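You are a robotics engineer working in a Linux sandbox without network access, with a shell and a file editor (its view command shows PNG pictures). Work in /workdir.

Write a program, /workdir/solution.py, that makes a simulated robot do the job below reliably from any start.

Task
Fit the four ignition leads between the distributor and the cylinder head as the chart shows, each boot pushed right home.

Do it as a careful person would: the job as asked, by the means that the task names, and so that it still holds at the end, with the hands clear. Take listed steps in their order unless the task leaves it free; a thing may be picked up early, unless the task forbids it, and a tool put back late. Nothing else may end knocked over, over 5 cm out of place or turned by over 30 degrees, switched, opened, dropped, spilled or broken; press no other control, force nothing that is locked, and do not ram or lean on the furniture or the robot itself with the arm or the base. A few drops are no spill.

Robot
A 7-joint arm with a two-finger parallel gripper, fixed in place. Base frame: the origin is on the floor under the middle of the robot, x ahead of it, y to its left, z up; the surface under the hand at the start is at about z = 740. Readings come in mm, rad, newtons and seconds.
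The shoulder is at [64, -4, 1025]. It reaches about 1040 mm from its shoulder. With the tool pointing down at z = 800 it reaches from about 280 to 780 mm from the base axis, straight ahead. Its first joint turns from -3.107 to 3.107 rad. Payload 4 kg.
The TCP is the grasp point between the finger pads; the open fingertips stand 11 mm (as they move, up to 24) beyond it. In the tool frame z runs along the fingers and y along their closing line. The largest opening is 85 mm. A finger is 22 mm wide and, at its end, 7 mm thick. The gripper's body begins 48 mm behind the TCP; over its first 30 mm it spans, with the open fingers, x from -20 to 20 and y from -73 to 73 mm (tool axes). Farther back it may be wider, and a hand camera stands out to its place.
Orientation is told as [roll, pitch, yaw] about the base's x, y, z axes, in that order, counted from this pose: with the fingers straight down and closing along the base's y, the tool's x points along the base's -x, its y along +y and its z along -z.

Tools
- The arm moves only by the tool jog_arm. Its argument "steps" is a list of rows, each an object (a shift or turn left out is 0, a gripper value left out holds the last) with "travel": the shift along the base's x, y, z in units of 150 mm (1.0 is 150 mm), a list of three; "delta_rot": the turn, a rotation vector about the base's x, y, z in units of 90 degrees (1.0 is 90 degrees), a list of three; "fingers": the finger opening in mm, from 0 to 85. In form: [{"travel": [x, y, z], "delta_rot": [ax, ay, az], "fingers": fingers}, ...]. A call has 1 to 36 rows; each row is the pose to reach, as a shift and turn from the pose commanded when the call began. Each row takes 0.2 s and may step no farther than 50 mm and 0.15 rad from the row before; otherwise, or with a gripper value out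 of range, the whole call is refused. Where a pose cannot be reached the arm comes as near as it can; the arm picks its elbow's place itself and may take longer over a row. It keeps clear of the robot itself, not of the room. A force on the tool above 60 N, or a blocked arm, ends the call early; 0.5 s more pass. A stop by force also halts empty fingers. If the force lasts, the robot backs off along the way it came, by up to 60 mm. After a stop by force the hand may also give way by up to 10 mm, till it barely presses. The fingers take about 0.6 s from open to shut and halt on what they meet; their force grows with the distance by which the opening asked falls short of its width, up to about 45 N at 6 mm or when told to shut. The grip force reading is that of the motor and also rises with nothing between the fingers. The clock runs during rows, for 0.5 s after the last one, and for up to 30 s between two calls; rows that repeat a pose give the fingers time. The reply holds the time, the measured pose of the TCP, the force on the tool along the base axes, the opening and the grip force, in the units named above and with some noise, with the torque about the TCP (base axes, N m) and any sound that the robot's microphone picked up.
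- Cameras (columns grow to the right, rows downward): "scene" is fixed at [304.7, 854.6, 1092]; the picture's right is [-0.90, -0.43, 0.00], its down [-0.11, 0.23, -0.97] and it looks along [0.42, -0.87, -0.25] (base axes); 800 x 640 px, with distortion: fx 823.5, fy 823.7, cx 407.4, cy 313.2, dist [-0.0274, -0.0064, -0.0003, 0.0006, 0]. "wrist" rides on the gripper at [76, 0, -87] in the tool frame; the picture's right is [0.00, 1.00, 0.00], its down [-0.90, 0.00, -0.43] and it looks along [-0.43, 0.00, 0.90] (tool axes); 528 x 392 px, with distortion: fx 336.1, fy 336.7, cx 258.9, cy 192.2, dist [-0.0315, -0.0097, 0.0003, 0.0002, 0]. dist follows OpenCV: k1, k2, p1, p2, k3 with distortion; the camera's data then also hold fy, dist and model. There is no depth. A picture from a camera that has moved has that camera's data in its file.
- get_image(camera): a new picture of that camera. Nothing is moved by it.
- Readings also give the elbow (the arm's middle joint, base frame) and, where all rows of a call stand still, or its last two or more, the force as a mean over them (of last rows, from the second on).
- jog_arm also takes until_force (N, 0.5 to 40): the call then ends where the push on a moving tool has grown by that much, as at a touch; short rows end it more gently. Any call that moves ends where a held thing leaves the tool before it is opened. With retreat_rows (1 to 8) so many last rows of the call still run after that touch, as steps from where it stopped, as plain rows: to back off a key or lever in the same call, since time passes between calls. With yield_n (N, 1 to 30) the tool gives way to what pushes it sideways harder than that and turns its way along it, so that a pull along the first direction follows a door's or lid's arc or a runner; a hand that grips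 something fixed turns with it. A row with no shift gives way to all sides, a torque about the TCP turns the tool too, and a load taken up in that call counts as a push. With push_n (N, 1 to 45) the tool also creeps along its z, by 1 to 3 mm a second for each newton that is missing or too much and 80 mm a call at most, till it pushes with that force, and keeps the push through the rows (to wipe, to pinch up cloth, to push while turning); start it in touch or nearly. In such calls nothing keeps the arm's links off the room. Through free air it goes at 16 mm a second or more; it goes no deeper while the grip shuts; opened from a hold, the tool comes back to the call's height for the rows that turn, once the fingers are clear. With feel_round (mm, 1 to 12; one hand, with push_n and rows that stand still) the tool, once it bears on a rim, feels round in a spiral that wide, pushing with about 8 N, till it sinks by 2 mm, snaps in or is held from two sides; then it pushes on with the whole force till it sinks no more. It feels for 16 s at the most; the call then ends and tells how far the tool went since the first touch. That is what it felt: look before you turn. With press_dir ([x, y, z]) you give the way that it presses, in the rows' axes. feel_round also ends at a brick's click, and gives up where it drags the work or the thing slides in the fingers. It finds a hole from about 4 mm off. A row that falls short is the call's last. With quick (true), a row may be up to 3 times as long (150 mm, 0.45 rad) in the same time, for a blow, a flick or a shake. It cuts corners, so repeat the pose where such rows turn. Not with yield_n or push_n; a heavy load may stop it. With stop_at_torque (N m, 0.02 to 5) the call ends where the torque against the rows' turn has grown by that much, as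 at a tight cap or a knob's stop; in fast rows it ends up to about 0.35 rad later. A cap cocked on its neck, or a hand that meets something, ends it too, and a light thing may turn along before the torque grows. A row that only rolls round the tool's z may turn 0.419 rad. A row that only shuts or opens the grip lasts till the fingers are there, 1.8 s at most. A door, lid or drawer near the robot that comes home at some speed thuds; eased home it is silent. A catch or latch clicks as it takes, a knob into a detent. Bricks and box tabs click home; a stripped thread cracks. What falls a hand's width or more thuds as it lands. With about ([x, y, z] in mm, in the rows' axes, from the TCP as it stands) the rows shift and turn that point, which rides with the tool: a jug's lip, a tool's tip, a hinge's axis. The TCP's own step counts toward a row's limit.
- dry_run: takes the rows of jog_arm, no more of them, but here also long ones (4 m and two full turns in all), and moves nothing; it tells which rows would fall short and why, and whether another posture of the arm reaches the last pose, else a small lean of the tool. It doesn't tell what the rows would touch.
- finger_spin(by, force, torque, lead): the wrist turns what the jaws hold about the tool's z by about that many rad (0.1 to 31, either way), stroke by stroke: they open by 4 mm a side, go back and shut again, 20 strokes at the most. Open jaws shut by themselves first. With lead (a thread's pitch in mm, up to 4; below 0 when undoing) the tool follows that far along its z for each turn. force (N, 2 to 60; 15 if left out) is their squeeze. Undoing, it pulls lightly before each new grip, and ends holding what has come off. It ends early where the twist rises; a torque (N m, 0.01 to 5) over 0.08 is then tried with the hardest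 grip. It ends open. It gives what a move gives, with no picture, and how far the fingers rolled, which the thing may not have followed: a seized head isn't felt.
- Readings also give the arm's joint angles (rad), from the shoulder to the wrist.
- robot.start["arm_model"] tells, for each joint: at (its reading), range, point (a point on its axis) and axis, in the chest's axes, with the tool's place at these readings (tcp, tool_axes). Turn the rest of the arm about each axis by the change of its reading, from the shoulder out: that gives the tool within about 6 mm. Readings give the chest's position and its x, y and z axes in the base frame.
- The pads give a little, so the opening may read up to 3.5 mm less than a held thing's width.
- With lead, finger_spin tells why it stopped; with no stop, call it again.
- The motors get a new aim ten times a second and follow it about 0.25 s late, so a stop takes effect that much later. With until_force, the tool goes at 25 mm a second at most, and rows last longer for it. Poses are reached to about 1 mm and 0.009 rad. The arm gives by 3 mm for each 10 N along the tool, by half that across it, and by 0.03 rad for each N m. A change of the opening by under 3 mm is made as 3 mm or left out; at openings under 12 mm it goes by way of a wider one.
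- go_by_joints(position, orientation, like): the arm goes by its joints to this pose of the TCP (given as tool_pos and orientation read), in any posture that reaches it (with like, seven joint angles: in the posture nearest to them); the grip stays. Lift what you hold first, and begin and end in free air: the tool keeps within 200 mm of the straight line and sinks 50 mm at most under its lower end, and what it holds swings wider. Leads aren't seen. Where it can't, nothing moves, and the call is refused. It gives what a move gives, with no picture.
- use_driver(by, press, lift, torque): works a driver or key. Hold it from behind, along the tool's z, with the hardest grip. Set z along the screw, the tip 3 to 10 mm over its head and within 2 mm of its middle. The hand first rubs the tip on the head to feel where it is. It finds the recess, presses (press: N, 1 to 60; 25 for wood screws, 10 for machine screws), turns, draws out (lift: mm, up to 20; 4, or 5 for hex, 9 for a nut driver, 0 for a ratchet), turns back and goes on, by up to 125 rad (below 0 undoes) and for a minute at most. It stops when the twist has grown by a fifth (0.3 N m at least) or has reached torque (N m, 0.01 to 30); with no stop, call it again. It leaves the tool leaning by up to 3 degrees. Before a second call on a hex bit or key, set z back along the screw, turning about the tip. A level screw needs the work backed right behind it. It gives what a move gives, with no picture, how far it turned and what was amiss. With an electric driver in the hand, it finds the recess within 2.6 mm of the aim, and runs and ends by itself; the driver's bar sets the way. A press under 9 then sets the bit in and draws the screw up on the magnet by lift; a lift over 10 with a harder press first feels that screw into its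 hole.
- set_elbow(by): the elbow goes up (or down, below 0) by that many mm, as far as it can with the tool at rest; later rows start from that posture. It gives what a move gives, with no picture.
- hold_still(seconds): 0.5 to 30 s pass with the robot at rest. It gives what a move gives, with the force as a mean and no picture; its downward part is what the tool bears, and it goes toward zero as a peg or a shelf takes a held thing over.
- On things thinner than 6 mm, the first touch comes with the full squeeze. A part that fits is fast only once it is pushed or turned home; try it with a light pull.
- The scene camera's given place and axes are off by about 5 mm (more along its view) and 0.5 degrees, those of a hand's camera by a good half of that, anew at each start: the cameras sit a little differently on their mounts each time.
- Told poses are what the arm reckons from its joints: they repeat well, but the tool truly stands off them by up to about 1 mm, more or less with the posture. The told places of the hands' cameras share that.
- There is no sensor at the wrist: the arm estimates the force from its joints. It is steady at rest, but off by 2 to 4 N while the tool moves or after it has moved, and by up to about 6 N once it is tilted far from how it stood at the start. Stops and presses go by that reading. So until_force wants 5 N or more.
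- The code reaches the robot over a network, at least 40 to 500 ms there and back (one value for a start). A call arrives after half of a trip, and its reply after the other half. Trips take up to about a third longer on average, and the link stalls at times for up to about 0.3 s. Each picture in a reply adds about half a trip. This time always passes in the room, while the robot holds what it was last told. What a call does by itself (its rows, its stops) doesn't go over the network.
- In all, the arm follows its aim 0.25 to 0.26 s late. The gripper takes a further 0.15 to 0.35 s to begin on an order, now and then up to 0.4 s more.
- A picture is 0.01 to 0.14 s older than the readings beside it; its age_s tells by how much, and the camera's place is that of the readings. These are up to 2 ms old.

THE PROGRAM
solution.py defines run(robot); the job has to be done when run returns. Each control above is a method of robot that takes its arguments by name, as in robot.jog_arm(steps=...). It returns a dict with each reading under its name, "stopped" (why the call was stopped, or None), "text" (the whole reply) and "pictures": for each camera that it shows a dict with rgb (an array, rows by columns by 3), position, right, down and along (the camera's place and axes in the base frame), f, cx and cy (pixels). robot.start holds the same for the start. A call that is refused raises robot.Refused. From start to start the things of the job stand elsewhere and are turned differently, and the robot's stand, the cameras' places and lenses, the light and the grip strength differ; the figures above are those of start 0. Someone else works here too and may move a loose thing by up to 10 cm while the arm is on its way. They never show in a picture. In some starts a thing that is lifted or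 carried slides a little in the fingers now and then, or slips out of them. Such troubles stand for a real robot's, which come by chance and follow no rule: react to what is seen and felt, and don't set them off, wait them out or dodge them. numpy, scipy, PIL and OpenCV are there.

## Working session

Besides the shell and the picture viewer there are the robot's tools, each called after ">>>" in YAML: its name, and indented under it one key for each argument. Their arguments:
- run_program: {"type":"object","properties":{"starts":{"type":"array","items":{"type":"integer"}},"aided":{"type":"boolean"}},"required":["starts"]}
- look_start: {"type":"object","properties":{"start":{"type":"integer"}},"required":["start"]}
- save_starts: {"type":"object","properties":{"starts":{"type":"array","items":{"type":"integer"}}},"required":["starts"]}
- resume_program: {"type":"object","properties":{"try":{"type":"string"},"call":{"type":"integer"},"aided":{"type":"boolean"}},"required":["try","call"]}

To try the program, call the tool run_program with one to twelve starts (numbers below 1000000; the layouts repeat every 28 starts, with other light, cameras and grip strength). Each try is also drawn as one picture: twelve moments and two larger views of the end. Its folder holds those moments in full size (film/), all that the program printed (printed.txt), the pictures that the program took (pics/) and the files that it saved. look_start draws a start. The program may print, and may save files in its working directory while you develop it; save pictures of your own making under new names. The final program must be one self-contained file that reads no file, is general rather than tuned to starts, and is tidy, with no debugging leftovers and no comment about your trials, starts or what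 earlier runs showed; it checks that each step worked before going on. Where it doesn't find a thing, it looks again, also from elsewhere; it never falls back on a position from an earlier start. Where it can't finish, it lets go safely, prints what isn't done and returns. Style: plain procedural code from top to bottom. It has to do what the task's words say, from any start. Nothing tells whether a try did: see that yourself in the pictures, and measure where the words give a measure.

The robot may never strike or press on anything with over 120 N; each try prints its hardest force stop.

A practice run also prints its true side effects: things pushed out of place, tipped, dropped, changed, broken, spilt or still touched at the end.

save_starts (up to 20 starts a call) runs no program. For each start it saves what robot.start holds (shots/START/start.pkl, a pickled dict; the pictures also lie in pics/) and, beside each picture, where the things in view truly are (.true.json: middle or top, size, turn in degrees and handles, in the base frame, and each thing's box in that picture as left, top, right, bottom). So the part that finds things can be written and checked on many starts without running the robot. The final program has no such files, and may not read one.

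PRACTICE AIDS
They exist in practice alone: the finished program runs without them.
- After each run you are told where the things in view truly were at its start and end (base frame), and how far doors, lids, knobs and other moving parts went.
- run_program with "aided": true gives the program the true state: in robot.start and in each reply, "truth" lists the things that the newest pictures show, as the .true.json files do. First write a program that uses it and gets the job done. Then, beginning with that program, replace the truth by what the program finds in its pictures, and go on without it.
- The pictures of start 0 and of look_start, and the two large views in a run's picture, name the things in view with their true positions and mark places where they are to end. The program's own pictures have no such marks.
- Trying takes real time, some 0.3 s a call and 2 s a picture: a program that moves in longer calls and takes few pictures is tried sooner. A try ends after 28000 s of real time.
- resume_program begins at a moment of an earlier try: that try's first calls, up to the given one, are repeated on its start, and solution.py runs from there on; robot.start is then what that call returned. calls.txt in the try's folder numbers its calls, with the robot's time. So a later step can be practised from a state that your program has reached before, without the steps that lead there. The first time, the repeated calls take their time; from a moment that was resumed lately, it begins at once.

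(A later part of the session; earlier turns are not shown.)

>>> run_program:
  starts: [212,213,214,215,216,217,218,219,220,221,222,223]
  aided: false

```text
start 212: the program ran to its end; ended at 1064 s after 590 calls; force stops 0; side effects: none; picture: runs/026_start212/film.png
truly, at the start (base frame, mm): ignition lead middle [644.0, 344.0, 744.0]; ignition lead boot middle [516.0, 304.0, 747.0], turned 97.0 degrees; ignition lead boot middle [778.0, 337.0, 747.0], turned 97.0 degrees; ignition lead middle [701.0, 450.0, 744.0]; ignition lead boot middle [567.0, 460.0, 747.0], turned 76.0 degrees; ignition lead boot middle [823.0, 394.0, 747.0], turned 76.0 degrees; ignition lead middle [629.0, -115.0, 744.0]; ignition lead boot middle [495.0, -99.0, 747.0], turned 94.0 degrees; ignition lead boot middle [758.0, -80.0, 747.0], turned 94.0 degrees; ignition lead middle [657.0, -191.0, 744.0]; ignition lead boot middle [527.0, -154.0, 747.0], turned 85.0 degrees; ignition lead boot middle [790.0, -179.0, 747.0], turned 85.0 degrees
truly, at the end (base frame, mm): ignition lead middle [696.0, 164.0, 866.0]; ignition lead boot middle [724.0, 212.0, 815.0], turned -126.0 degrees; ignition lead boot middle [623.0, 138.0, 809.0], turned -38.0 degrees; ignition lead middle [637.0, 31.0, 866.0]; ignition lead boot middle [724.0, 8.0, 815.0], turned 73.0 degrees; ignition lead boot middle [567.0, 82.0, 809.0], turned -172.0 degrees; ignition lead middle [681.0, 95.0, 843.0]; ignition lead boot middle [623.0, 82.0, 809.0], turned 68.0 degrees; ignition lead boot middle [724.0, 76.0, 815.0], turned -88.0 degrees; ignition lead middle [641.0, 121.0, 864.0]; ignition lead boot middle [567.0, 138.0, 809.0], turned -22.0 degrees; ignition lead boot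 middle [724.0, 144.0, 815.0], turned -108.0 degrees
Lead A-1 is fitted.
Lead B-3 is fitted.
Lead C-4 is fitted.
Lead D-2 is fitted.

start 213: the program ran to its end; ended at 1014 s after 581 calls; force stops 0; side effects: none; picture: runs/026_start213/film.png
truly, at the start (base frame, mm): ignition lead middle [622.0, 209.0, 751.0]; ignition lead boot middle [485.0, 193.0, 748.0], turned 86.0 degrees; ignition lead middle [639.0, 340.0, 744.0]; ignition lead boot middle [516.0, 286.0, 747.0], turned 103.0 degrees; ignition lead boot middle [773.0, 348.0, 747.0], turned 103.0 degrees; ignition lead middle [629.0, -142.0, 750.0]; ignition lead boot middle [498.0, -104.0, 748.0], turned 84.0 degrees; ignition lead boot middle [760.0, -136.0, 748.0], turned 79.0 degrees; ignition lead middle [641.0, -204.0, 744.0]; ignition lead boot middle [515.0, -156.0, 747.0], turned 80.0 degrees; ignition lead boot middle [775.0, -203.0, 747.0], turned 80.0 degrees
truly, at the end (base frame, mm): ignition lead middle [638.0, 63.0, 884.0]; ignition lead boot middle [674.0, 112.0, 815.0], turned -59.0 degrees; ignition lead boot middle [573.0, 38.0, 809.0], turned -68.0 degrees; ignition lead middle [586.0, -69.0, 865.0]; ignition lead boot middle [674.0, -92.0, 815.0], turned 68.0 degrees; ignition lead boot middle [517.0, -18.0, 809.0], turned 173.0 degrees; ignition lead middle [628.0, 5.0, 877.0]; ignition lead boot middle [573.0, -18.0, 809.0], turned 71.0 degrees; ignition lead boot middle [674.0, -24.0, 815.0], turned -154.0 degrees; ignition lead middle [601.0, 45.0, 869.0]; ignition lead boot middle [674.0, 44.0, 815.0], turned 178.0 degrees; ignition lead boot middle [517.0, 38.0, 809.0], turned 84.0 degrees
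Lead A-1 is fitted.
Lead B-3 is fitted.
Lead C-4 is fitted.
Lead D-2 is fitted.

start 214: the program ran to its end; ended at 1269 s after 615 calls; force stops 0; side effects: none; picture: runs/026_start214/film.png
truly, at the start (base frame, mm): ignition lead middle [609.0, 50.0, 753.0]; ignition lead boot middle [471.0, 74.0, 747.0], turned 72.0 degrees; ignition lead middle [533.0, 220.0, 744.0]; ignition lead boot middle [410.0, 167.0, 747.0], turned 103.0 degrees; ignition lead boot middle [667.0, 227.0, 747.0], turned 103.0 degrees; ignition lead middle [585.0, -320.0, 744.0]; ignition lead boot middle [451.0, -311.0, 747.0], turned 97.0 degrees; ignition lead boot middle [713.0, -281.0, 747.0], turned 97.0 degrees; ignition lead middle [577.0, -398.0, 744.0]; ignition lead boot middle [444.0, -422.0, 747.0], turned 111.0 degrees; ignition lead boot middle [691.0, -329.0, 747.0], turned 111.0 degrees
truly, at the end (base frame, mm): ignition lead middle [548.0, -160.0, 873.0]; ignition lead boot middle [624.0, -192.0, 815.0], turned 21.0 degrees; ignition lead boot middle [467.0, -118.0, 809.0], turned -120.0 degrees; ignition lead middle [597.0, -36.0, 865.0]; ignition lead boot middle [624.0, 12.0, 815.0], turned -131.0 degrees; ignition lead boot middle [523.0, -62.0, 809.0], turned -39.0 degrees; ignition lead middle [583.0, -100.0, 847.0]; ignition lead boot middle [523.0, -118.0, 809.0], turned 53.0 degrees; ignition lead boot middle [624.0, -124.0, 815.0], turned -124.0 degrees; ignition lead middle [549.0, -43.0, 870.0]; ignition lead boot middle [624.0, -56.0, 815.0], turned -178.0 degrees; ignition lead boot middle [467.0, -62.0, 809.0], turned 83.0 degrees
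Lead A-1 is fitted.
Lead B-3 is fitted.
Lead C-4 is fitted.
Lead D-2 is fitted.

start 215: the program ran to its end; ended at 1233 s after 662 calls; force stops 0; side effects: none; picture: runs/026_start215/film.png
truly, at the start (base frame, mm): ignition lead middle [650.0, 260.0, 750.0]; ignition lead boot middle [513.0, 276.0, 748.0], turned 73.0 degrees; ignition lead boot middle [766.0, 199.0, 748.0], turned 72.0 degrees; ignition lead middle [607.0, 424.0, 744.0]; ignition lead boot middle [484.0, 372.0, 747.0], turned 103.0 degrees; ignition lead boot middle [741.0, 430.0, 747.0], turned 103.0 degrees; ignition lead middle [638.0, -74.0, 744.0]; ignition lead boot middle [518.0, -13.0, 747.0], turned 74.0 degrees; ignition lead boot middle [772.0, -87.0, 747.0], turned 74.0 degrees; ignition lead middle [582.0, -143.0, 744.0]; ignition lead boot middle [454.0, -101.0, 747.0], turned 82.0 degrees; ignition lead boot middle [716.0, -137.0, 747.0], turned 82.0 degrees
truly, at the end (base frame, mm): ignition lead middle [584.0, 32.0, 865.0]; ignition lead boot middle [674.0, 8.0, 815.0], turned 59.0 degrees; ignition lead boot middle [517.0, 82.0, 809.0], turned -169.0 degrees; ignition lead middle [646.0, 164.0, 866.0]; ignition lead boot middle [674.0, 212.0, 815.0], turned -118.0 degrees; ignition lead boot middle [573.0, 138.0, 809.0], turned -38.0 degrees; ignition lead middle [640.0, 102.0, 873.0]; ignition lead boot middle [573.0, 82.0, 809.0], turned 69.0 degrees; ignition lead boot middle [674.0, 76.0, 815.0], turned -125.0 degrees; ignition lead middle [591.0, 122.0, 861.0]; ignition lead boot middle [517.0, 138.0, 809.0], turned -22.0 degrees; ignition lead boot middle [674.0, 143.0, 815.0], turned -118.0 degrees
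Lead A-1 is fitted.
Lead B-3 is fitted.
Lead C-4 is fitted.
Lead D-2 is fitted.

start 216: the program ran to its end; ended at 3537 s after 1750 calls; force stops 0; side effects: none; picture: runs/026_start216/film.png
truly, at the start (base frame, mm): ignition lead middle [683.0, 235.0, 755.0]; ignition lead boot middle [539.0, 221.0, 747.0], turned 89.0 degrees; ignition lead boot middle [807.0, 215.0, 748.0], turned 76.0 degrees; ignition lead middle [648.0, 402.0, 744.0]; ignition lead boot middle [519.0, 366.0, 747.0], turned 95.0 degrees; ignition lead boot middle [782.0, 391.0, 747.0], turned 95.0 degrees; ignition lead middle [658.0, -68.0, 744.0]; ignition lead boot middle [534.0, -17.0, 747.0], turned 78.0 degrees; ignition lead middle [731.0, -234.0, 744.0]; ignition lead boot middle [596.0, -240.0, 747.0], turned 103.0 degrees; ignition lead boot middle [853.0, -179.0, 747.0], turned 103.0 degrees
truly, at the end (base frame, mm): ignition lead middle [612.0, 43.0, 805.0]; ignition lead boot middle [657.0, -3.0, 762.0], turned 125.0 degrees; ignition lead boot middle [567.0, 83.0, 809.0], turned -142.0 degrees; ignition lead middle [682.0, 152.0, 879.0]; ignition lead boot middle [724.0, 211.0, 815.0], turned -127.0 degrees; ignition lead boot middle [623.0, 137.0, 809.0], turned -42.0 degrees; ignition lead middle [643.0, 123.0, 858.0]; ignition lead boot middle [567.0, 138.0, 809.0], turned -6.0 degrees; ignition lead boot middle [724.0, 144.0, 815.0], turned -114.0 degrees; ignition lead middle [682.0, 102.0, 849.0]; ignition lead boot middle [623.0, 82.0, 809.0], turned 70.0 degrees; ignition lead boot middle [724.0, 76.0, 815.0], turned -92.0 degrees
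Lead A-1 is fitted.
Lead B-3 is fitted.
Not done: lead C-4 is not home at both ends.
Lead D-2 is fitted.

start 217: the program ran to its end; ended at 1273 s after 609 calls; force stops 0; side effects: none; picture: runs/026_start217/film.png
truly, at the start (base frame, mm): ignition lead middle [646.0, 293.0, 744.0]; ignition lead boot middle [518.0, 251.0, 747.0], turned 98.0 degrees; ignition lead boot middle [780.0, 288.0, 747.0], turned 98.0 degrees; ignition lead middle [625.0, 387.0, 744.0]; ignition lead boot middle [513.0, 314.0, 747.0], turned 113.0 degrees; ignition lead boot middle [756.0, 416.0, 747.0], turned 113.0 degrees; ignition lead middle [681.0, -150.0, 744.0]; ignition lead boot middle [555.0, -103.0, 747.0], turned 80.0 degrees; ignition lead boot middle [815.0, -149.0, 747.0], turned 80.0 degrees; ignition lead middle [646.0, -284.0, 744.0]; ignition lead boot middle [531.0, -214.0, 747.0], turned 70.0 degrees; ignition lead boot middle [778.0, -306.0, 747.0], turned 70.0 degrees
truly, at the end (base frame, mm): ignition lead middle [697.0, 114.0, 863.0]; ignition lead boot middle [724.0, 162.0, 815.0], turned -104.0 degrees; ignition lead boot middle [623.0, 88.0, 809.0], turned -38.0 degrees; ignition lead middle [638.0, -18.0, 866.0]; ignition lead boot middle [724.0, -42.0, 815.0], turned 63.0 degrees; ignition lead boot middle [567.0, 32.0, 809.0], turned -172.0 degrees; ignition lead middle [650.0, 111.0, 869.0]; ignition lead boot middle [724.0, 94.0, 815.0], turned 161.0 degrees; ignition lead boot middle [567.0, 88.0, 809.0], turned 98.0 degrees; ignition lead middle [677.0, 22.0, 842.0]; ignition lead boot middle [623.0, 32.0, 809.0], turned 52.0 degrees; ignition lead boot middle [724.0, 26.0, 815.0], turned -118.0 degrees
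Lead A-1 is fitted.
Lead B-3 is fitted.
Lead C-4 is fitted.
Lead D-2 is fitted.

start 218: the program ran to its end; ended at 1219 s after 654 calls; force stops 0; side effects: none; picture: runs/026_start218/film.png
truly, at the start (base frame, mm): ignition lead middle [710.0, 218.0, 750.0]; ignition lead boot middle [579.0, 252.0, 748.0], turned 65.0 degrees; ignition lead boot middle [819.0, 140.0, 748.0], turned 64.0 degrees; ignition lead middle [647.0, 342.0, 744.0]; ignition lead boot middle [513.0, 340.0, 747.0], turned 81.0 degrees; ignition lead boot middle [774.0, 298.0, 747.0], turned 81.0 degrees; ignition lead middle [679.0, -92.0, 749.0]; ignition lead boot middle [550.0, -50.0, 748.0], turned 81.0 degrees; ignition lead boot middle [811.0, -91.0, 748.0], turned 78.0 degrees; ignition lead middle [684.0, -283.0, 744.0]; ignition lead boot middle [557.0, -238.0, 747.0], turned 81.0 degrees; ignition lead boot middle [817.0, -279.0, 747.0], turned 81.0 degrees
truly, at the end (base frame, mm): ignition lead middle [638.0, -14.0, 863.0]; ignition lead boot middle [724.0, -42.0, 815.0], turned 38.0 degrees; ignition lead boot middle [567.0, 32.0, 809.0], turned -169.0 degrees; ignition lead middle [694.0, 108.0, 875.0]; ignition lead boot middle [724.0, 162.0, 815.0], turned -106.0 degrees; ignition lead boot middle [623.0, 88.0, 809.0], turned -38.0 degrees; ignition lead middle [637.0, 66.0, 864.0]; ignition lead boot middle [567.0, 88.0, 809.0], turned -17.0 degrees; ignition lead boot middle [724.0, 94.0, 815.0], turned -111.0 degrees; ignition lead middle [683.0, 43.0, 843.0]; ignition lead boot middle [623.0, 32.0, 809.0], turned 52.0 degrees; ignition lead boot middle [724.0, 26.0, 815.0], turned -119.0 degrees
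Lead A-1 is fitted.
Lead B-3 is fitted.
Lead C-4 is fitted.
Lead D-2 is fitted.

start 219: the program ran to its end; ended at 1231 s after 576 calls; force stops 0; side effects: none; picture: runs/026_start219/film.png
truly, at the start (base frame, mm): ignition lead middle [587.0, 172.0, 744.0]; ignition lead boot middle [462.0, 127.0, 747.0], turned 100.0 degrees; ignition lead boot middle [722.0, 171.0, 747.0], turned 100.0 degrees; ignition lead middle [573.0, 239.0, 744.0]; ignition lead boot middle [453.0, 181.0, 747.0], turned 105.0 degrees; ignition lead boot middle [707.0, 251.0, 747.0], turned 105.0 degrees; ignition lead middle [619.0, -233.0, 744.0]; ignition lead boot middle [507.0, -160.0, 747.0], turned 69.0 degrees; ignition lead boot middle [750.0, -258.0, 747.0], turned 69.0 degrees; ignition lead middle [662.0, -314.0, 744.0]; ignition lead boot middle [533.0, -267.0, 747.0], turned 83.0 degrees; ignition lead boot middle [798.0, -329.0, 747.0], turned 69.0 degrees
truly, at the end (base frame, mm): ignition lead middle [601.0, 42.0, 871.0]; ignition lead boot middle [573.0, -12.0, 809.0], turned 83.0 degrees; ignition lead boot middle [674.0, 62.0, 815.0], turned 148.0 degrees; ignition lead middle [595.0, -110.0, 862.0]; ignition lead boot middle [674.0, -142.0, 815.0], turned 52.0 degrees; ignition lead boot middle [517.0, -68.0, 809.0], turned -127.0 degrees; ignition lead middle [591.0, -29.0, 864.0]; ignition lead boot middle [517.0, -12.0, 809.0], turned -22.0 degrees; ignition lead boot middle [674.0, -6.0, 815.0], turned -100.0 degrees; ignition lead middle [634.0, -59.0, 843.0]; ignition lead boot middle [573.0, -68.0, 809.0], turned 52.0 degrees; ignition lead boot middle [674.0, -74.0, 815.0], turned -117.0 degrees
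Lead A-1 is fitted.
Lead B-3 is fitted.
Lead C-4 is fitted.
Lead D-2 is fitted.

start 220: the program ran to its end; ended at 1049 s after 565 calls; force stops 0; side effects: none; picture: runs/026_start220/film.png
truly, at the start (base frame, mm): ignition lead middle [592.0, 207.0, 744.0]; ignition lead boot middle [465.0, 166.0, 747.0], turned 98.0 degrees; ignition lead boot middle [727.0, 202.0, 747.0], turned 98.0 degrees; ignition lead middle [539.0, 346.0, 744.0]; ignition lead boot middle [410.0, 310.0, 747.0], turned 95.0 degrees; ignition lead boot middle [673.0, 334.0, 747.0], turned 95.0 degrees; ignition lead middle [591.0, -193.0, 744.0]; ignition lead boot middle [458.0, -172.0, 747.0], turned 91.0 degrees; ignition lead boot middle [722.0, -165.0, 747.0], turned 91.0 degrees; ignition lead middle [624.0, -305.0, 744.0]; ignition lead boot middle [490.0, -308.0, 747.0], turned 102.0 degrees; ignition lead boot middle [748.0, -254.0, 747.0], turned 102.0 degrees
truly, at the end (base frame, mm): ignition lead middle [596.0, 65.0, 867.0]; ignition lead boot middle [624.0, 112.0, 815.0], turned -116.0 degrees; ignition lead boot middle [523.0, 38.0, 809.0], turned -38.0 degrees; ignition lead middle [554.0, -41.0, 859.0]; ignition lead boot middle [624.0, -92.0, 815.0], turned 87.0 degrees; ignition lead boot middle [467.0, -18.0, 809.0], turned -112.0 degrees; ignition lead middle [539.0, 21.0, 864.0]; ignition lead boot middle [467.0, 38.0, 809.0], turned -37.0 degrees; ignition lead boot middle [624.0, 44.0, 815.0], turned -103.0 degrees; ignition lead middle [591.0, 1.0, 872.0]; ignition lead boot middle [523.0, -18.0, 809.0], turned 68.0 degrees; ignition lead boot middle [624.0, -24.0, 815.0], turned -127.0 degrees
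Lead A-1 is fitted.
Lead B-3 is fitted.
Lead C-4 is fitted.
Lead D-2 is fitted.

start 221: the program ran to its end; ended at 1278 s after 612 calls; force stops 0; side effects: none; picture: runs/026_start221/film.png
truly, at the start (base frame, mm): ignition lead middle [516.0, 187.0, 744.0]; ignition lead boot middle [401.0, 119.0, 747.0], turned 110.0 degrees; ignition lead boot middle [649.0, 211.0, 747.0], turned 110.0 degrees; ignition lead middle [569.0, 330.0, 744.0]; ignition lead boot middle [436.0, 319.0, 747.0], turned 84.0 degrees; ignition lead boot middle [698.0, 293.0, 747.0], turned 84.0 degrees; ignition lead middle [597.0, -175.0, 749.0]; ignition lead boot middle [463.0, -199.0, 748.0], turned 111.0 degrees; ignition lead boot middle [711.0, -108.0, 748.0], turned 108.0 degrees; ignition lead middle [608.0, -331.0, 744.0]; ignition lead boot middle [474.0, -315.0, 747.0], turned 94.0 degrees; ignition lead boot middle [737.0, -297.0, 747.0], turned 94.0 degrees
truly, at the end (base frame, mm): ignition lead middle [555.0, -40.0, 861.0]; ignition lead boot middle [624.0, -92.0, 815.0], turned 64.0 degrees; ignition lead boot middle [467.0, -18.0, 809.0], turned -111.0 degrees; ignition lead middle [596.0, 64.0, 864.0]; ignition lead boot middle [624.0, 112.0, 815.0], turned -134.0 degrees; ignition lead boot middle [523.0, 38.0, 809.0], turned -38.0 degrees; ignition lead middle [551.0, 65.0, 871.0]; ignition lead boot middle [624.0, 44.0, 815.0], turned 168.0 degrees; ignition lead boot middle [467.0, 38.0, 809.0], turned 93.0 degrees; ignition lead middle [587.0, 7.0, 870.0]; ignition lead boot middle [523.0, -18.0, 809.0], turned 69.0 degrees; ignition lead boot middle [624.0, -24.0, 815.0], turned -132.0 degrees
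Lead A-1 is fitted.
Lead B-3 is fitted.
Lead C-4 is fitted.
Lead D-2 is fitted.

start 222: the program ran to its end; ended at 1176 s after 650 calls; force stops 0; side effects: none; picture: runs/026_start222/film.png
truly, at the start (base frame, mm): ignition lead middle [601.0, 193.0, 744.0]; ignition lead boot middle [470.0, 166.0, 747.0], turned 92.0 degrees; ignition lead boot middle [734.0, 173.0, 747.0], turned 92.0 degrees; ignition lead middle [627.0, 295.0, 744.0]; ignition lead boot middle [495.0, 318.0, 747.0], turned 70.0 degrees; ignition lead boot middle [742.0, 227.0, 747.0], turned 70.0 degrees; ignition lead middle [635.0, -238.0, 744.0]; ignition lead boot middle [514.0, -180.0, 747.0], turned 75.0 degrees; ignition lead middle [594.0, -384.0, 744.0]; ignition lead boot middle [461.0, -404.0, 747.0], turned 109.0 degrees; ignition lead boot middle [710.0, -316.0, 747.0], turned 109.0 degrees
truly, at the end (base frame, mm): ignition lead middle [647.0, 15.0, 865.0]; ignition lead boot middle [674.0, 62.0, 815.0], turned -115.0 degrees; ignition lead boot middle [573.0, -12.0, 809.0], turned -38.0 degrees; ignition lead middle [592.0, -115.0, 863.0]; ignition lead boot middle [674.0, -142.0, 815.0], turned 68.0 degrees; ignition lead boot middle [517.0, -68.0, 809.0], turned -128.0 degrees; ignition lead middle [602.0, 7.0, 869.0]; ignition lead boot middle [674.0, -6.0, 815.0], turned 163.0 degrees; ignition lead boot middle [517.0, -12.0, 809.0], turned 83.0 degrees; ignition lead middle [626.0, -86.0, 845.0]; ignition lead boot middle [572.0, -68.0, 809.0], turned 53.0 degrees; ignition lead boot middle [674.0, -74.0, 815.0], turned -116.0 degrees
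Lead A-1 is fitted.
Lead B-3 is fitted.
Lead C-4 is fitted.
Lead D-2 is fitted.

start 223: the program ran to its end; ended at 1092 s after 578 calls; force stops 0; side effects: none; picture: runs/026_start223/film.png
truly, at the start (base frame, mm): ignition lead middle [641.0, 93.0, 744.0]; ignition lead boot middle [526.0, 24.0, 747.0], turned 110.0 degrees; ignition lead boot middle [773.0, 117.0, 747.0], turned 110.0 degrees; ignition lead middle [638.0, 199.0, 744.0]; ignition lead boot middle [511.0, 156.0, 747.0], turned 98.0 degrees; ignition lead boot middle [772.0, 194.0, 747.0], turned 98.0 degrees; ignition lead middle [655.0, -319.0, 744.0]; ignition lead boot middle [520.0, -310.0, 747.0], turned 97.0 degrees; ignition lead middle [663.0, -426.0, 744.0]; ignition lead boot middle [537.0, -380.0, 747.0], turned 81.0 degrees; ignition lead boot middle [797.0, -422.0, 747.0], turned 81.0 degrees
truly, at the end (base frame, mm): ignition lead middle [658.0, -143.0, 876.0]; ignition lead boot middle [724.0, -124.0, 815.0], turned 97.0 degrees; ignition lead boot middle [622.0, -118.0, 809.0], turned -129.0 degrees; ignition lead middle [651.0, -9.0, 869.0]; ignition lead boot middle [623.0, -63.0, 809.0], turned 82.0 degrees; ignition lead boot middle [724.0, 12.0, 815.0], turned 169.0 degrees; ignition lead middle [641.0, -77.0, 862.0]; ignition lead boot middle [567.0, -62.0, 809.0], turned -22.0 degrees; ignition lead boot middle [724.0, -56.0, 815.0], turned -117.0 degrees; ignition lead middle [655.0, -145.0, 858.0]; ignition lead boot middle [567.0, -118.0, 809.0], turned 52.0 degrees; ignition lead boot middle [724.0, -192.0, 815.0], turned -151.0 degrees
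Lead A-1 is fitted.
Lead B-3 is fitted.
Lead C-4 is fitted.
Lead D-2 is fitted.
```

View /workdir/runs/026_start216/film.png

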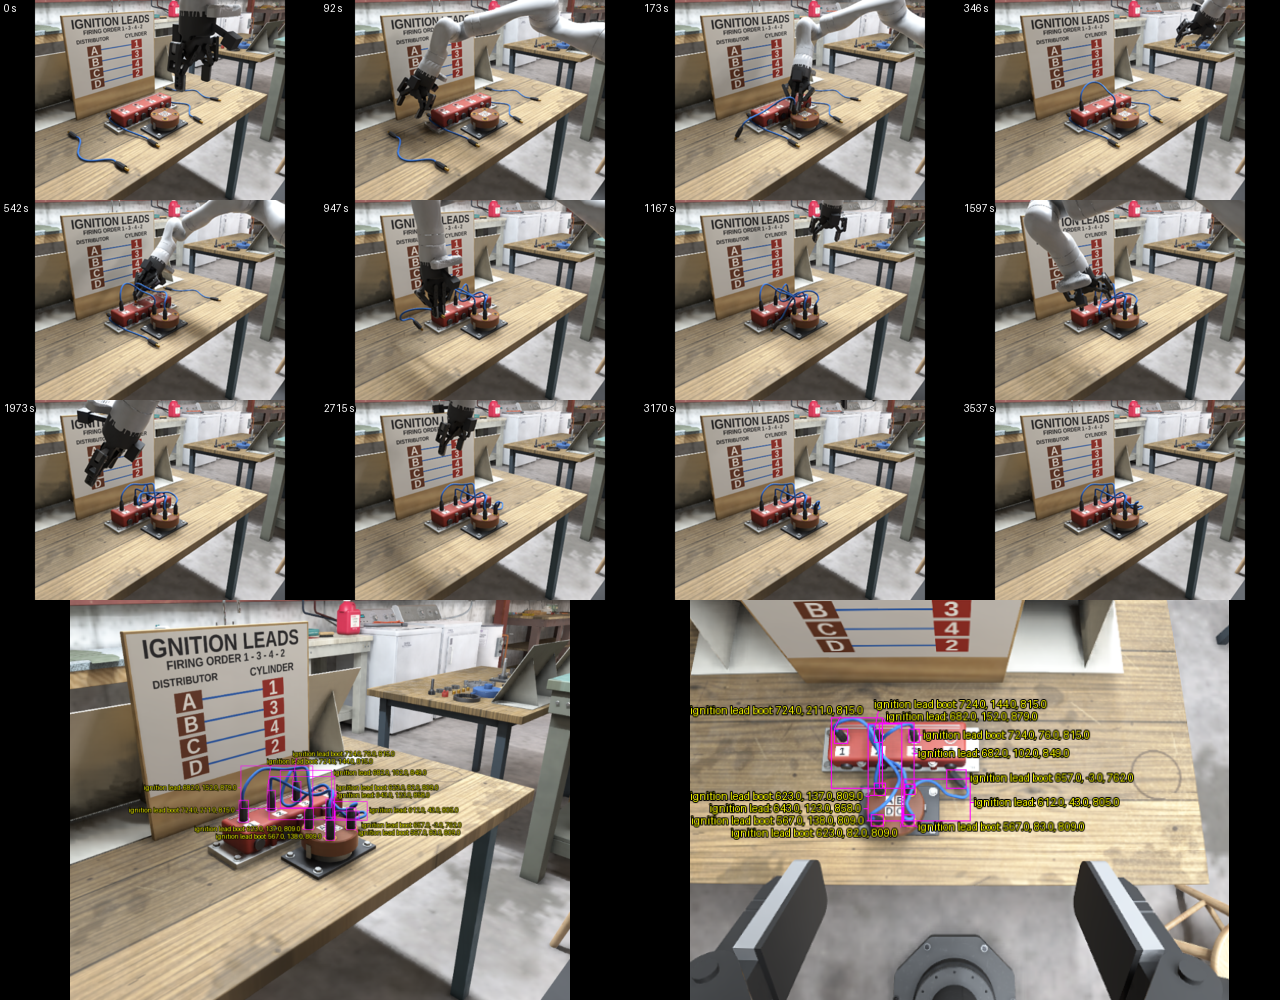

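```bash
cd /workdir && ls runs/026_start216/pics | wc -l && ls runs/026_start216/pics | head -5 && cat w/pc.py && cat w/lg.sh && cat w/sm.py && cat w/o.py && cat sub.py && grep -n "#D" s/*.py
```

```text
736
000_scene.json
000_scene.png
000_wrist.json
000_wrist.png
004_wrist.json
# pc.py run:call[,call..] ... : pictures taken at get_image calls (scene ones cropped round the engine)
exec(open('/workdir/w/o.py').read())
ims=[]
for a in sys.argv[1:]:
    run,cs=a.split(':'); r=Run(run); r.state(8)
    calls=[int(l.split()[0]) for l in open(r.dir+'/calls.txt') if 'get_image' in l]
    fs=sorted(glob.glob(r.dir+'/pics/*.png'),key=lambda f:int(os.path.basename(f).split('_')[0]))[2:]
    for c in cs.split(','):
        i=int(np.argmin(np.abs(np.array(calls)-int(c)))); v=load(fs[i]); im=v['rgb'].astype(np.uint8)[:,:,::-1]
        if 'scene' in fs[i]:
            u=project(v,on_bench(70,0,100)); w=int(400*v['f']/length(v['position']-on_bench(70,0,100)))
            im=cv2.getRectSubPix(np.ascontiguousarray(im),(w,int(w*.75)),tuple(u))
        im=cv2.resize(im,(512,384),interpolation=cv2.INTER_CUBIC); cv2.putText(im,'%s %d'%(run,calls[i]),(4,16),0,.5,(0,255,255),1); ims.append(im)
grid(ims,3)
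#!/bin/bash
# lg.sh run_start : brief log
grep -vE "   push|^ *[0-9]+ +[0-9.]+    [0-9]+ (None|[A-D1-4]) |match|planned in|routes|gbj off|eye drawn" /workdir/runs/$1/log.txt | sed -E "s/, array\(\[[^]]*\]\)\)$//; s/array//; s/  +/ /g" | cut -c1-${2:-200}
import sys,glob,re,numpy as np
def nums(s): return [float(x) for x in re.findall(r'-?\d+\.?\d*(?:e-?\d+)?',s)]
for d in sorted(glob.glob('/workdir/runs/%s*'%sys.argv[1]),key=lambda d:int(d.split('start')[1])):
    out=[]
    try: L=open(d+'/log.txt').read().splitlines()
    except FileNotFoundError: continue
    for l in L:
        m=re.match(r' *(\d+) +([\d.]+) +(.*)',l)
        if not m: continue
        c,t,s=m.groups()
        if s.startswith('====='): out.append('| %s@%s'%(s.split()[1],c))
        elif s.startswith('plan '):
            k=re.search(r"kind \((\d+), (\w)\w+, ([\d.]+)\).*static ([\d.]+) carry ([\d.]+) strain ([\d.]+)",s)
            if out and out[-1].startswith('k'): out.pop()
            out.append('k%s%s/%.0f=%.0f'%(k[1],'f'*(k[2]=='T'),float(k[3]),float(k[4])+float(k[5])+float(k[6])) if k else 'NOPLAN')
        elif s.startswith('shift plan'): out.append('SHIFT'+('-none' if s.endswith('None') else ''))
        elif s.startswith('jog:'):
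            if 'None snap' in s: out.append('%.0fN'%nums(s)[-1])
            else: out.append('<%s@%s>'%(s[5:s.index('[')].replace('None','').strip()[:40],c))
        elif s.startswith('press') and 'home' not in s: out.append(s.split()[2].upper())
        elif s.startswith('routes') and min(nums(s))>0: out.append('route%.0f@%s'%(min(nums(s)),c))
        elif s.startswith('refused'): out.append('refused@'+c)
        elif s.startswith('no view'): out.append('noview')
        elif s.startswith('gbj off') and not s.endswith('None'): out.append('GBJSTOP@'+c)
        elif s.startswith('hand') and np.linalg.norm(nums(s)[1:4])>1.3: out.append('slid%.1f'%np.linalg.norm(nums(s)[1:4]))
        elif s.startswith('short') and np.linalg.norm(nums(s)[:3])>4: out.append('short%.0f@%s'%(np.linalg.norm(nums(s)[:3]),c))
        elif s.startswith('seated') and abs(nums(s.split()[-1])[0])>1.2: out.append('h%.1f'%float(s.split()[-1]))
    pr=open(d+'/printed.txt').read()
    print(d.split('/')[-1],t,'s',pr.count('is fitted'),'fitted',' '.join(out))
import json,sys,glob,os
exec(compile(''.join(open(f).read() for f in sorted(glob.glob('/workdir/s/[0-9]*.py'))),'/workdir/solution.py','exec'))
def log(*a): print(*a)
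def load(f):
    f=f[:-4] if f.endswith('.png') else f
    c=json.load(open(f+'.json'))
    for k in ('position','right','down','along','dist'): c[k]=np.array(c[k],float)
    c['rgb']=cv2.imread(f+'.png')[:,:,::-1].astype(np.float32)
    return c
def prep(v,width):
    v=remount(v,S['mount']); v['maps']=classify(v,width); v['ridge']=cable_ridge(v['maps']); return v
class Run:
    def __init__(s,name):
        s.dir=glob.glob('/workdir/runs/'+name)[0]; s.meta=[None]
        with open(s.dir+'/meta.pkl','rb') as f:
            while 1:
                try: s.meta.append(pickle.load(f))
                except EOFError: break
        s.files=sorted(glob.glob(s.dir+'/pics/*_wrist.png'),key=lambda f:int(os.path.basename(f).split('_')[0]))
    def state(s,n):
        S.update(s.meta[n]); S.setdefault('hands',{})
        if 'fitted' in s.meta[n]: S.update(plugged=dict.fromkeys(S['fitted'],0),home=set(S['fitted']),misses=[],partner=dict(zip('ABCD1342','1342ABCD')))
    def view(s,n):
        s.state(n); v=prep(load(s.files[n]),S['reply']['grip_width']); v['n']=n; return v
def draw(v,boots=(),k=1.2,maps=False):
    im=(v['maps'][...,:3]*255).astype(np.uint8) if maps else v['rgb'].astype(np.uint8)
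    im=cv2.resize(im,None,fx=k,fy=k,interpolation=cv2.INTER_CUBIC)
    for i,b in enumerate(boots):
        for u in (project(v,boot_outline(v,b['at'],b['d'])[0])+.5)*k:
            if np.abs(u).max()<5000: cv2.circle(im,tuple(int(a) for a in u),0 if k<2 else 1,(0,255,0),-1)
        if 'cable' in b:
            cv2.polylines(im,[((project(v,b['cable'])+.5)*k).astype(np.int32)],False,[(255,255,0),(255,0,255),(255,255,255),(255,128,0)][i%4],1)
            u=(project(v,b['at'])+.5)*k
            if np.abs(u).max()<5000: cv2.putText(im,str(i),(int(u[0])+8,int(u[1])),0,.5,(0,255,0),1)
    cv2.putText(im,str(v.get('n','')),(4,16),0,.6,(255,255,0),2)
    return im[:,:,::-1]
def grid(ims,cols,out='/workdir/w/a.png'):
    ims=list(ims)
    while len(ims)%cols: ims.append(np.zeros_like(ims[0]))
    cv2.imwrite(out,np.vstack([np.hstack(ims[k:k+cols]) for k in range(0,len(ims),cols)]))
def sub(f,a,b):
    f='/workdir/s/'+f; s=open(f).read(); assert s.count(a)==1,(f,a,s.count(a)); open(f,'w').write(s.replace(a,b))
def redef(f,name,new):
    """replace a whole top-level function"""
    import re
    f='/workdir/s/'+f; s=open(f).read()
    m=re.search(r'^def %s\(.*?(?=^\n\n(def |# ---)|\Z)'%name,s,re.S|re.M); assert m,name
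    end=m.end(); body=s[m.start():end]
    tail='\n\n' if end==len(s) and body.endswith('\n\n\n') else ''
    if not new.strip(): s=s[:m.start()]+s[end:].lstrip('\n')
    else: s=s[:m.start()]+new.strip('\n')+'\n'+tail+s[end:]
    open(f,'w').write(s)
s/0head.py:11:import pickle, time  #D
s/0head.py:12:np.set_printoptions(precision=2, suppress=True, linewidth=200)  #D
s/0head.py:45:def log(*a):  #D
s/0head.py:46:    with open('log.txt', 'a') as f:  #D
s/0head.py:47:        print('%3d %6.1f' % (S.get('calls', 0), S['reply']['clock']), *a, file=f)  #D
s/0head.py:48:#D
s/0head.py:49:#D
s/1see.py:77:    S['calls'] = S.get('calls', 0) + 2; S['truth'] = reply.get('truth'); S['npic'] = S.get('npic', 0) + 1  #D
s/1see.py:81:    view['n'] = S['npic']  #D
s/1see.py:82:    pickle.dump({k: S.get(k) for k in ('reply', 'truth', 'mount', 'origin', 'yaw', 'sockets', 'plugged', 'home', 'misses', 'partner', 'boots', 'npic', 'arm')}, open('meta.pkl', 'ab'))  #D
s/1see.py:154:    log('calib', x, len(seen), agreed)  #D
s/1see.py:190:        log('   glyphs', len(glyphs))  #D
s/1see.py:199:    log('   chart', letters, digits, columns, letters_like, digits_like, joined[rows, columns].min())  #D
s/1see.py:302:    log('   match %.2f' % (clear * (np.abs(gap) < 2)).mean())  #D
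s/1see.py:422:    S.setdefault('fill', {})[name] = round(float(np.mean(shares)), 2)  #D
s/1see.py:461:                boot['link'] = other['link'] = _ + homing  #D
s/3move.py:20:    S['calls'] = S.get('calls', 0) + 1  #D
s/3move.py:21:    if S['reply']['stopped'] or S['reply'].get('heard'): log('   jog:', S['reply']['stopped'], S['reply'].get('heard'), force_now())  #D
s/3move.py:42:    if length(p - p0) > 2 or length(turn_of(R @ R0.T)) > 0.03: log('   short', p - p0, turn_of(R @ R0.T), posture_now())  #D
s/3move.py:75:        S['calls'] = S.get('calls', 0) + 1  #D
s/3move.py:77:        log('   refused', posture_now(), q)  #D
s/3move.py:79:    if np.abs(posture_now() - q).max() > 0.1 or S['reply']['stopped']: log('   gbj off', posture_now(), q, S['reply']['stopped'])  #D
s/3move.py:95:    if len(costs) > 1: log('   routes', np.array(costs))  #D
s/3move.py:135:            if share: log('   eye drawn in', share)  #D
s/3move.py:137:    log('   no view', eye, target)  #D
s/4plan.py:245:            plan['info'] = 'kind %s w %d grip %.2f static %.2f carry %.2f strain %.2f about %.0f swing %s lean %.0f' % (hold['kind'], grip['width'], grip['cost'], cost, meeting, strain, about, np.round(swing), (righting(grip)[1] + about) % 360)  #D
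s/4plan.py:247:    log('plan', name, len(options), sum(tried.values()), plan and (plan['info'], plan['boot']['at'], plan['posture']))  #D
s/4plan.py:293:                plan['info'] = (grip['hold']['kind'], grip['endward'], grip['cost'], cost, strain, strip, ahead)  #D
s/4plan.py:294:    log('shift plan', len(options), plan and (plan['info'], plan['boot']['at'], plan['posture']))  #D
s/5job.py:3:def true_err(at, d):  #D
s/5job.py:4:    T = [t for t in S.get('truth') or [] if 'boot' in t['name']]  #D
s/5job.py:5:    if not T: return ''  #D
s/5job.py:6:    c = at - 13 * d; t = min(T, key=lambda t: length(np.array(t['centre']) - c))  #D
s/5job.py:7:    tilt = np.degrees(np.arccos(-d[2]))  #D
s/5job.py:8:    return 'ERR %s tilt %.0f/%s yaw %.0f/%s' % (c - t['centre'], tilt, t.get('tilt'), (bearing(d) + 90) % 180, t.get('yaw'))  #D
s/5job.py:9:#D
s/5job.py:10:#D
s/5job.py:19:        log('engine', score, S['origin'], S['yaw'], posture_now())  #D
s/5job.py:54:    t0 = time.process_time()  #D
s/5job.py:61:    log('   heights', {name: standing_height(views, name) for name in S['home'] if standing_height(views, name) > 2})  #D
s/5job.py:64:    log('survey', [v['n'] for v in views], '%.1fs' % (time.process_time() - t0), list(S['fill'].values()))  #D
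s/5job.py:65:    for i, b in enumerate(S['boots']): log('  ', i, b['socket'], b['at'] - S['origin'], b['d'], '%.2f' % b.get('score', 1), len(b['cable']), '%.2f' % b.get('link', -1), [j for j, o in enumerate(S['boots']) if o is b['mate']], true_err(b['at'], b['d']))  #D
s/5job.py:89:    score = boot_score(views, at[None], d[None])[0]  #D
s/5job.py:90:    log('measure', [v['n'] for v in views], 'q %.2f' % length(np.cross(pair[0][2], pair[1][2])), at - boot['at'], d - boot['d'], '%.2f' % score, at, d, true_err(at, d))  #D
s/5job.py:105:        log('at', pose_now()[0] - pose[0], force_now())  #D
s/5job.py:107:        log('shut', S['reply']['grip_width'], S['reply']['gripper_force'], pose_now()[0] - pose[0], force_now())  #D
s/5job.py:126:    log('pre', view['n'], at - boot['at'], d - boot['d'], true_err(at, d))  #D
s/5job.py:156:        robot.get_image(camera='scene'); S['calls'] += 1  #D
s/5job.py:181:    take_view(robot)  #D
s/5job.py:199:    log('hand', view['n'], (at - p) @ R - hold['at'], d @ R - hold['d'], S['reply']['grip_width'], true_err(p + R @ hold['at'], R @ hold['d']))  #D
s/5job.py:239:        log('   push', shift, push, 'sh', pose_now()[0] + pose_now()[1] @ hold['at'] - S['sockets'][name], S['reply']['grip_width'])  #D
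s/5job.py:244:            log('   push wiggled', force_now() - rest, 'sh', pose_now()[0] + pose_now()[1] @ hold['at'] - S['sockets'][name])  #D
s/5job.py:249:        log('   push last', force_now() - rest, shoulder_height(hold, name))  #D
s/5job.py:251:        log('   push final', force_now() - rest, shoulder_height(hold, name))  #D
s/5job.py:253:    log('press', name, 'home' if S['snaps'] > snaps else outcome, force_now() - rest)  #D
s/5job.py:316:        robot.get_image(camera='scene'); S['calls'] += 1  #D
s/5job.py:323:    log('seated', name, outcome, height)  #D
s/5job.py:324:    robot.get_image(camera='scene'); S['calls'] += 1  #D
s/5job.py:369:        log('=====', name, len(S['misses']))  #D
```

```bash
cd /workdir && python3 - <<'E'
import re
L=[l.split() for l in open('runs/026_start216/calls.txt')]
# compress
out=[];prev=None;n=0;pic=0
cur=[]
for l in L:
    c,t,_,k=l[:4]
    k={'go_by_joints':'G','hold_still':'','get_image':'i','jog_arm':'j'}.get(k,k)
    cur.append((int(c),float(t),k))
s='';start=None
for i,(c,t,k) in enumerate(cur):
    if i%60==0: s+='\n%4d %6.0f '%(c,t)
    s+=k or '.'
print(s)
E
ls runs/026_start216/pics | sed -n 5,12p
```

```text
   1      8 G.iG.iG.iG.iG.iG.iG.iG.iG.iG.iG.iG.iG.iG.iGGGG.ijGj.ijjj.ijj
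  61    155 .ijjjjjjjjjjjjjjjjjjjjjj.ijjGjG.iG.iG.iG.iG.iG.iG.ijGj.ijjj.
 121    255 ij.ijjjjjjjjjjjjjjjjjjjjjjjjj.ijjGjG.iG.iG.iG.iG.iG.iG.iGGGG
 181    367 .iG.ijGj.ijjj.ijj.ijjjjjjjjjjjjjjjjjjjjjj.ijjGjG.iG.iG.iG.iG
 241    485 .iGG.iG.ijGj.ijjj.ij.ijjjjjjjjjjjjjjjjjjjjjjjjjjjjjjjj.ijjGj
 301    607 G.iG.iG.iG.iG.iG.iG.iGGGGGG.iG.ijGj.ijjj.ijj.ijjjjjjjjjjjjjj
 361    734 jjjjjjjj.ijjGjGG.iG.iG.iG.iG.iG.iG.ijGj.ijjj.ij.ijjjjjjjjjjj
 421    841 jjjjjjjjjjjjj.ijjGjG.iG.iG.iG.iG.iG.iG.ijGjjjjjjjj.ijjGjG.iG
 481    982 .iG.iG.iG.iG.iG.iGGG.iGGG.ijGGGGj.ijjj.ijjj.ijjjjjjjjjjjjjjj
 541   1125 jjjjjjj.ijjGjG.iG.iG.iG.iG.iGG.iG.iG.iG.iG.iG.iG.iG.iGGGG.ij
 601   1238 Gj.ijjj.ijjjj.ijjGjGG.iG.iG.iG.iG.iG.iG.iGGG.iG.iGG.iG.iG.iG
 661   1368 .iG.iG.iG.iG.iGGG.ijGGGj.ijjj.ijjjjjjjjjjjjjjjjjjjjjjjj.ijjG
 721   1480 jGG.iG.iG.iG.iG.iGGG.iG.iGG.iG.iGGG.iGGG.iG.iG.iG.iGGG.iGGG.
 781   1599 iGG.iG.iG.iG.iG.iG.iG.iGGG.iG.ijGGGj.ijjj.ijjjj.ijjGjG.iG.iG
 841   1719 .iG.iG.iG.iG.iG.iGGG.ijGGGGj.ijjj.ijjjjjjjjjjjjjjjjjjjjjjjj.
 901   1833 ijjGjG.iG.iG.iG.iG.iG.iG.iG.iG.iG.iG.iG.iGG.iG.iG.iG.iG.iG.i
 961   1952 G.iGG.iG.iG.iG.iG.iG.iG.iGG.iG.iG.iG.iG.iG.iG.iGGGG.iGGG.ijG
1021   2106 GGGj.ijjj.ijjjjj.ijjjjjjjjjjjjjjjjjjjjjj.ijjGjGG.iG.iG.iG.iG
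1081   2220 .iG.iGGG.ijGj.ij.ijjGjG.iG.iG.iG.iGGG.iGGG.iG.iGGG.iG.iGG.iG
1141   2355 G.iG.iGGG.iGGG.iGGG.iG.iGGG.iGGG.ijGj.ij.ijjGjGG.iG.iG.iG.iG
1201   2468 .iG.iG.iGGGGG.iGGGGGGGG.ijGGGj.ijjj.ijjjjjjj.ijjjjjjjjjjjjjj
1261   2613 jjjjjjj.ijjGjGGG.iGGG.iGjG.iG.iG.iG.iGGG.iGGG.iG.iG.iG.iGGG.
1321   2730 iGGG.iG.iGG.iG.iG.iG.iG.iG.iG.iG.iG.iG.iG.iG.iGG.iG.iGGG.iGG
1381   2842 G.iGGG.iGGG.iG.iGG.iG.iG.iG.iG.iG.iG.iGG.iG.iGGG.iGGG.iG.iG.
1441   2946 iG.iG.iGGG.ijGGGj.ijjj.ijjjjjj.ijjjjjjjjjjjj.ijjjjjjjjjjj.ij
1501   3074 jjjjjjjjjjjjjjjjjjjj.ijjGjG.iG.iG.iG.iG.iG.iGGGG.iGGGGGG.iG.
1561   3186 iGGG.iGG.iG.iG.iG.iGG.iG.iG.iG.iG.iG.iG.iGG.iG.iGGG.iGGG.iG.
1621   3293 iG.iG.iGGG.iG.ijGj.ijjj.ijjjjj.ijjjjjjjjjjjjjjjjjjjjjjj.ijjG
1681   3410 jG.iG.iG.iG.iG.iGG.iG.iGGG.iGGG.iG.iG.iG.iGG.iG.iG.iGGG.iGGG
1741   3522 .iG.iG.iG
004_wrist.json
004_wrist.png
008_wrist.json
008_wrist.png
012_wrist.json
012_wrist.png
016_wrist.json
016_wrist.png
```

```bash
cd /workdir && cat > w/pf.py <<'E'
# pf.py run:call,call : wrist pictures of a run without logs
import sys,glob,os,cv2,numpy as np
ims=[]
for a in sys.argv[1:]:
    run,cs=a.split(':'); d=glob.glob('/workdir/runs/'+run)[0]
    calls=[int(l.split()[0]) for l in open(d+'/calls.txt') if 'get_image' in l]
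    fs=sorted(glob.glob(d+'/pics/*.png'),key=lambda f:int(os.path.basename(f).split('_')[0]))[2:]
    for c in cs.split(','):
        i=int(np.argmin(np.abs(np.array(calls)-int(c)))); im=cv2.resize(cv2.imread(fs[i]),(512,384)); cv2.putText(im,'%d'%calls[i],(4,16),0,.6,(0,255,255),2); ims.append(im)
while len(ims)%3: ims.append(0*ims[0])
cv2.imwrite('/workdir/w/a.png',np.vstack([np.hstack(ims[k:k+3]) for k in range(0,len(ims),3)]))
E
python3 w/pf.py 026_start216:450,472,490,506,524,550,563,603,612,629,720,735
```

```text
(no output)
```

View /workdir/w/a.png

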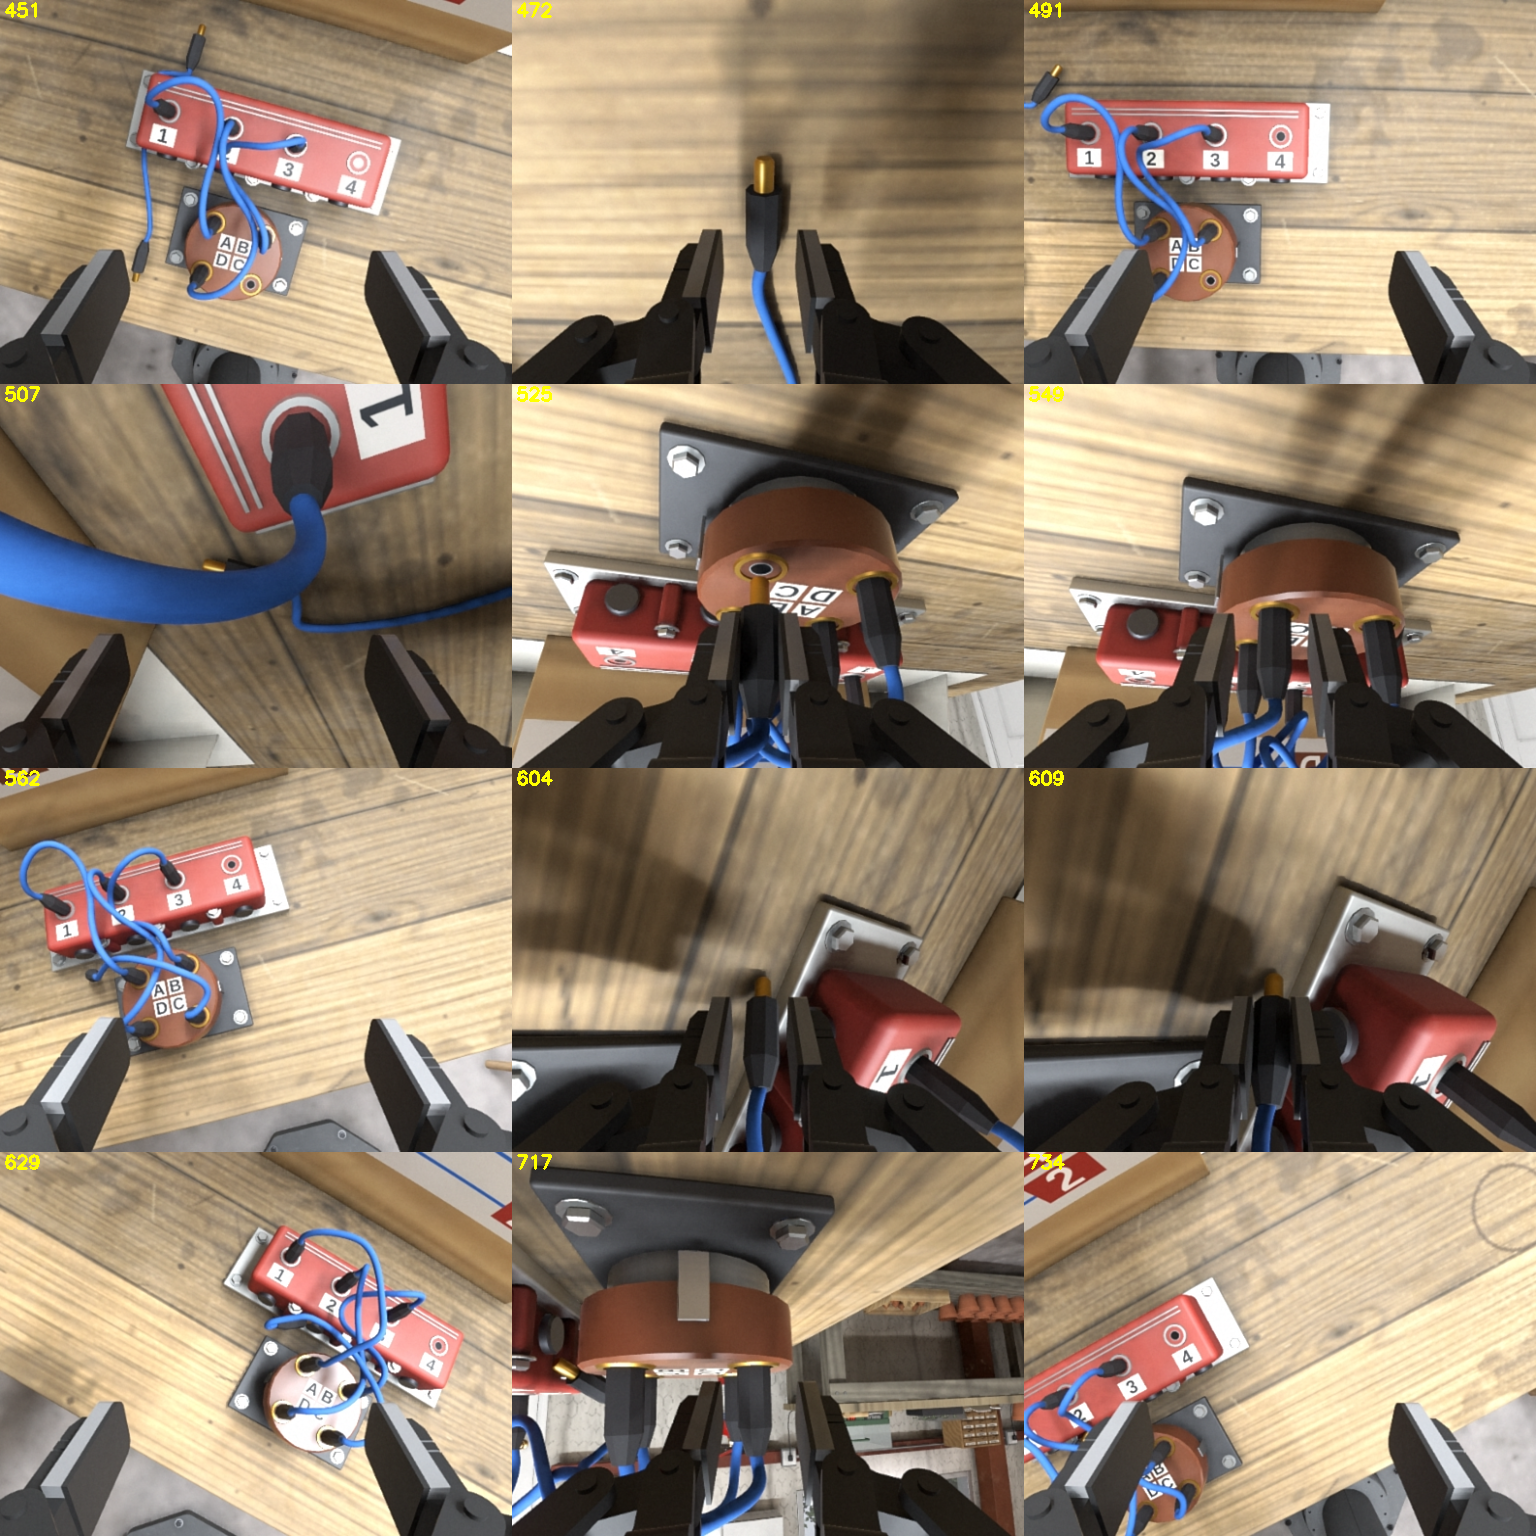

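```bash
cd /workdir && python3 w/pf.py 026_start216:727,795,824,845,912,1080,1095,1105,1120,1283,1515,1690
```

```text
(no output)
```

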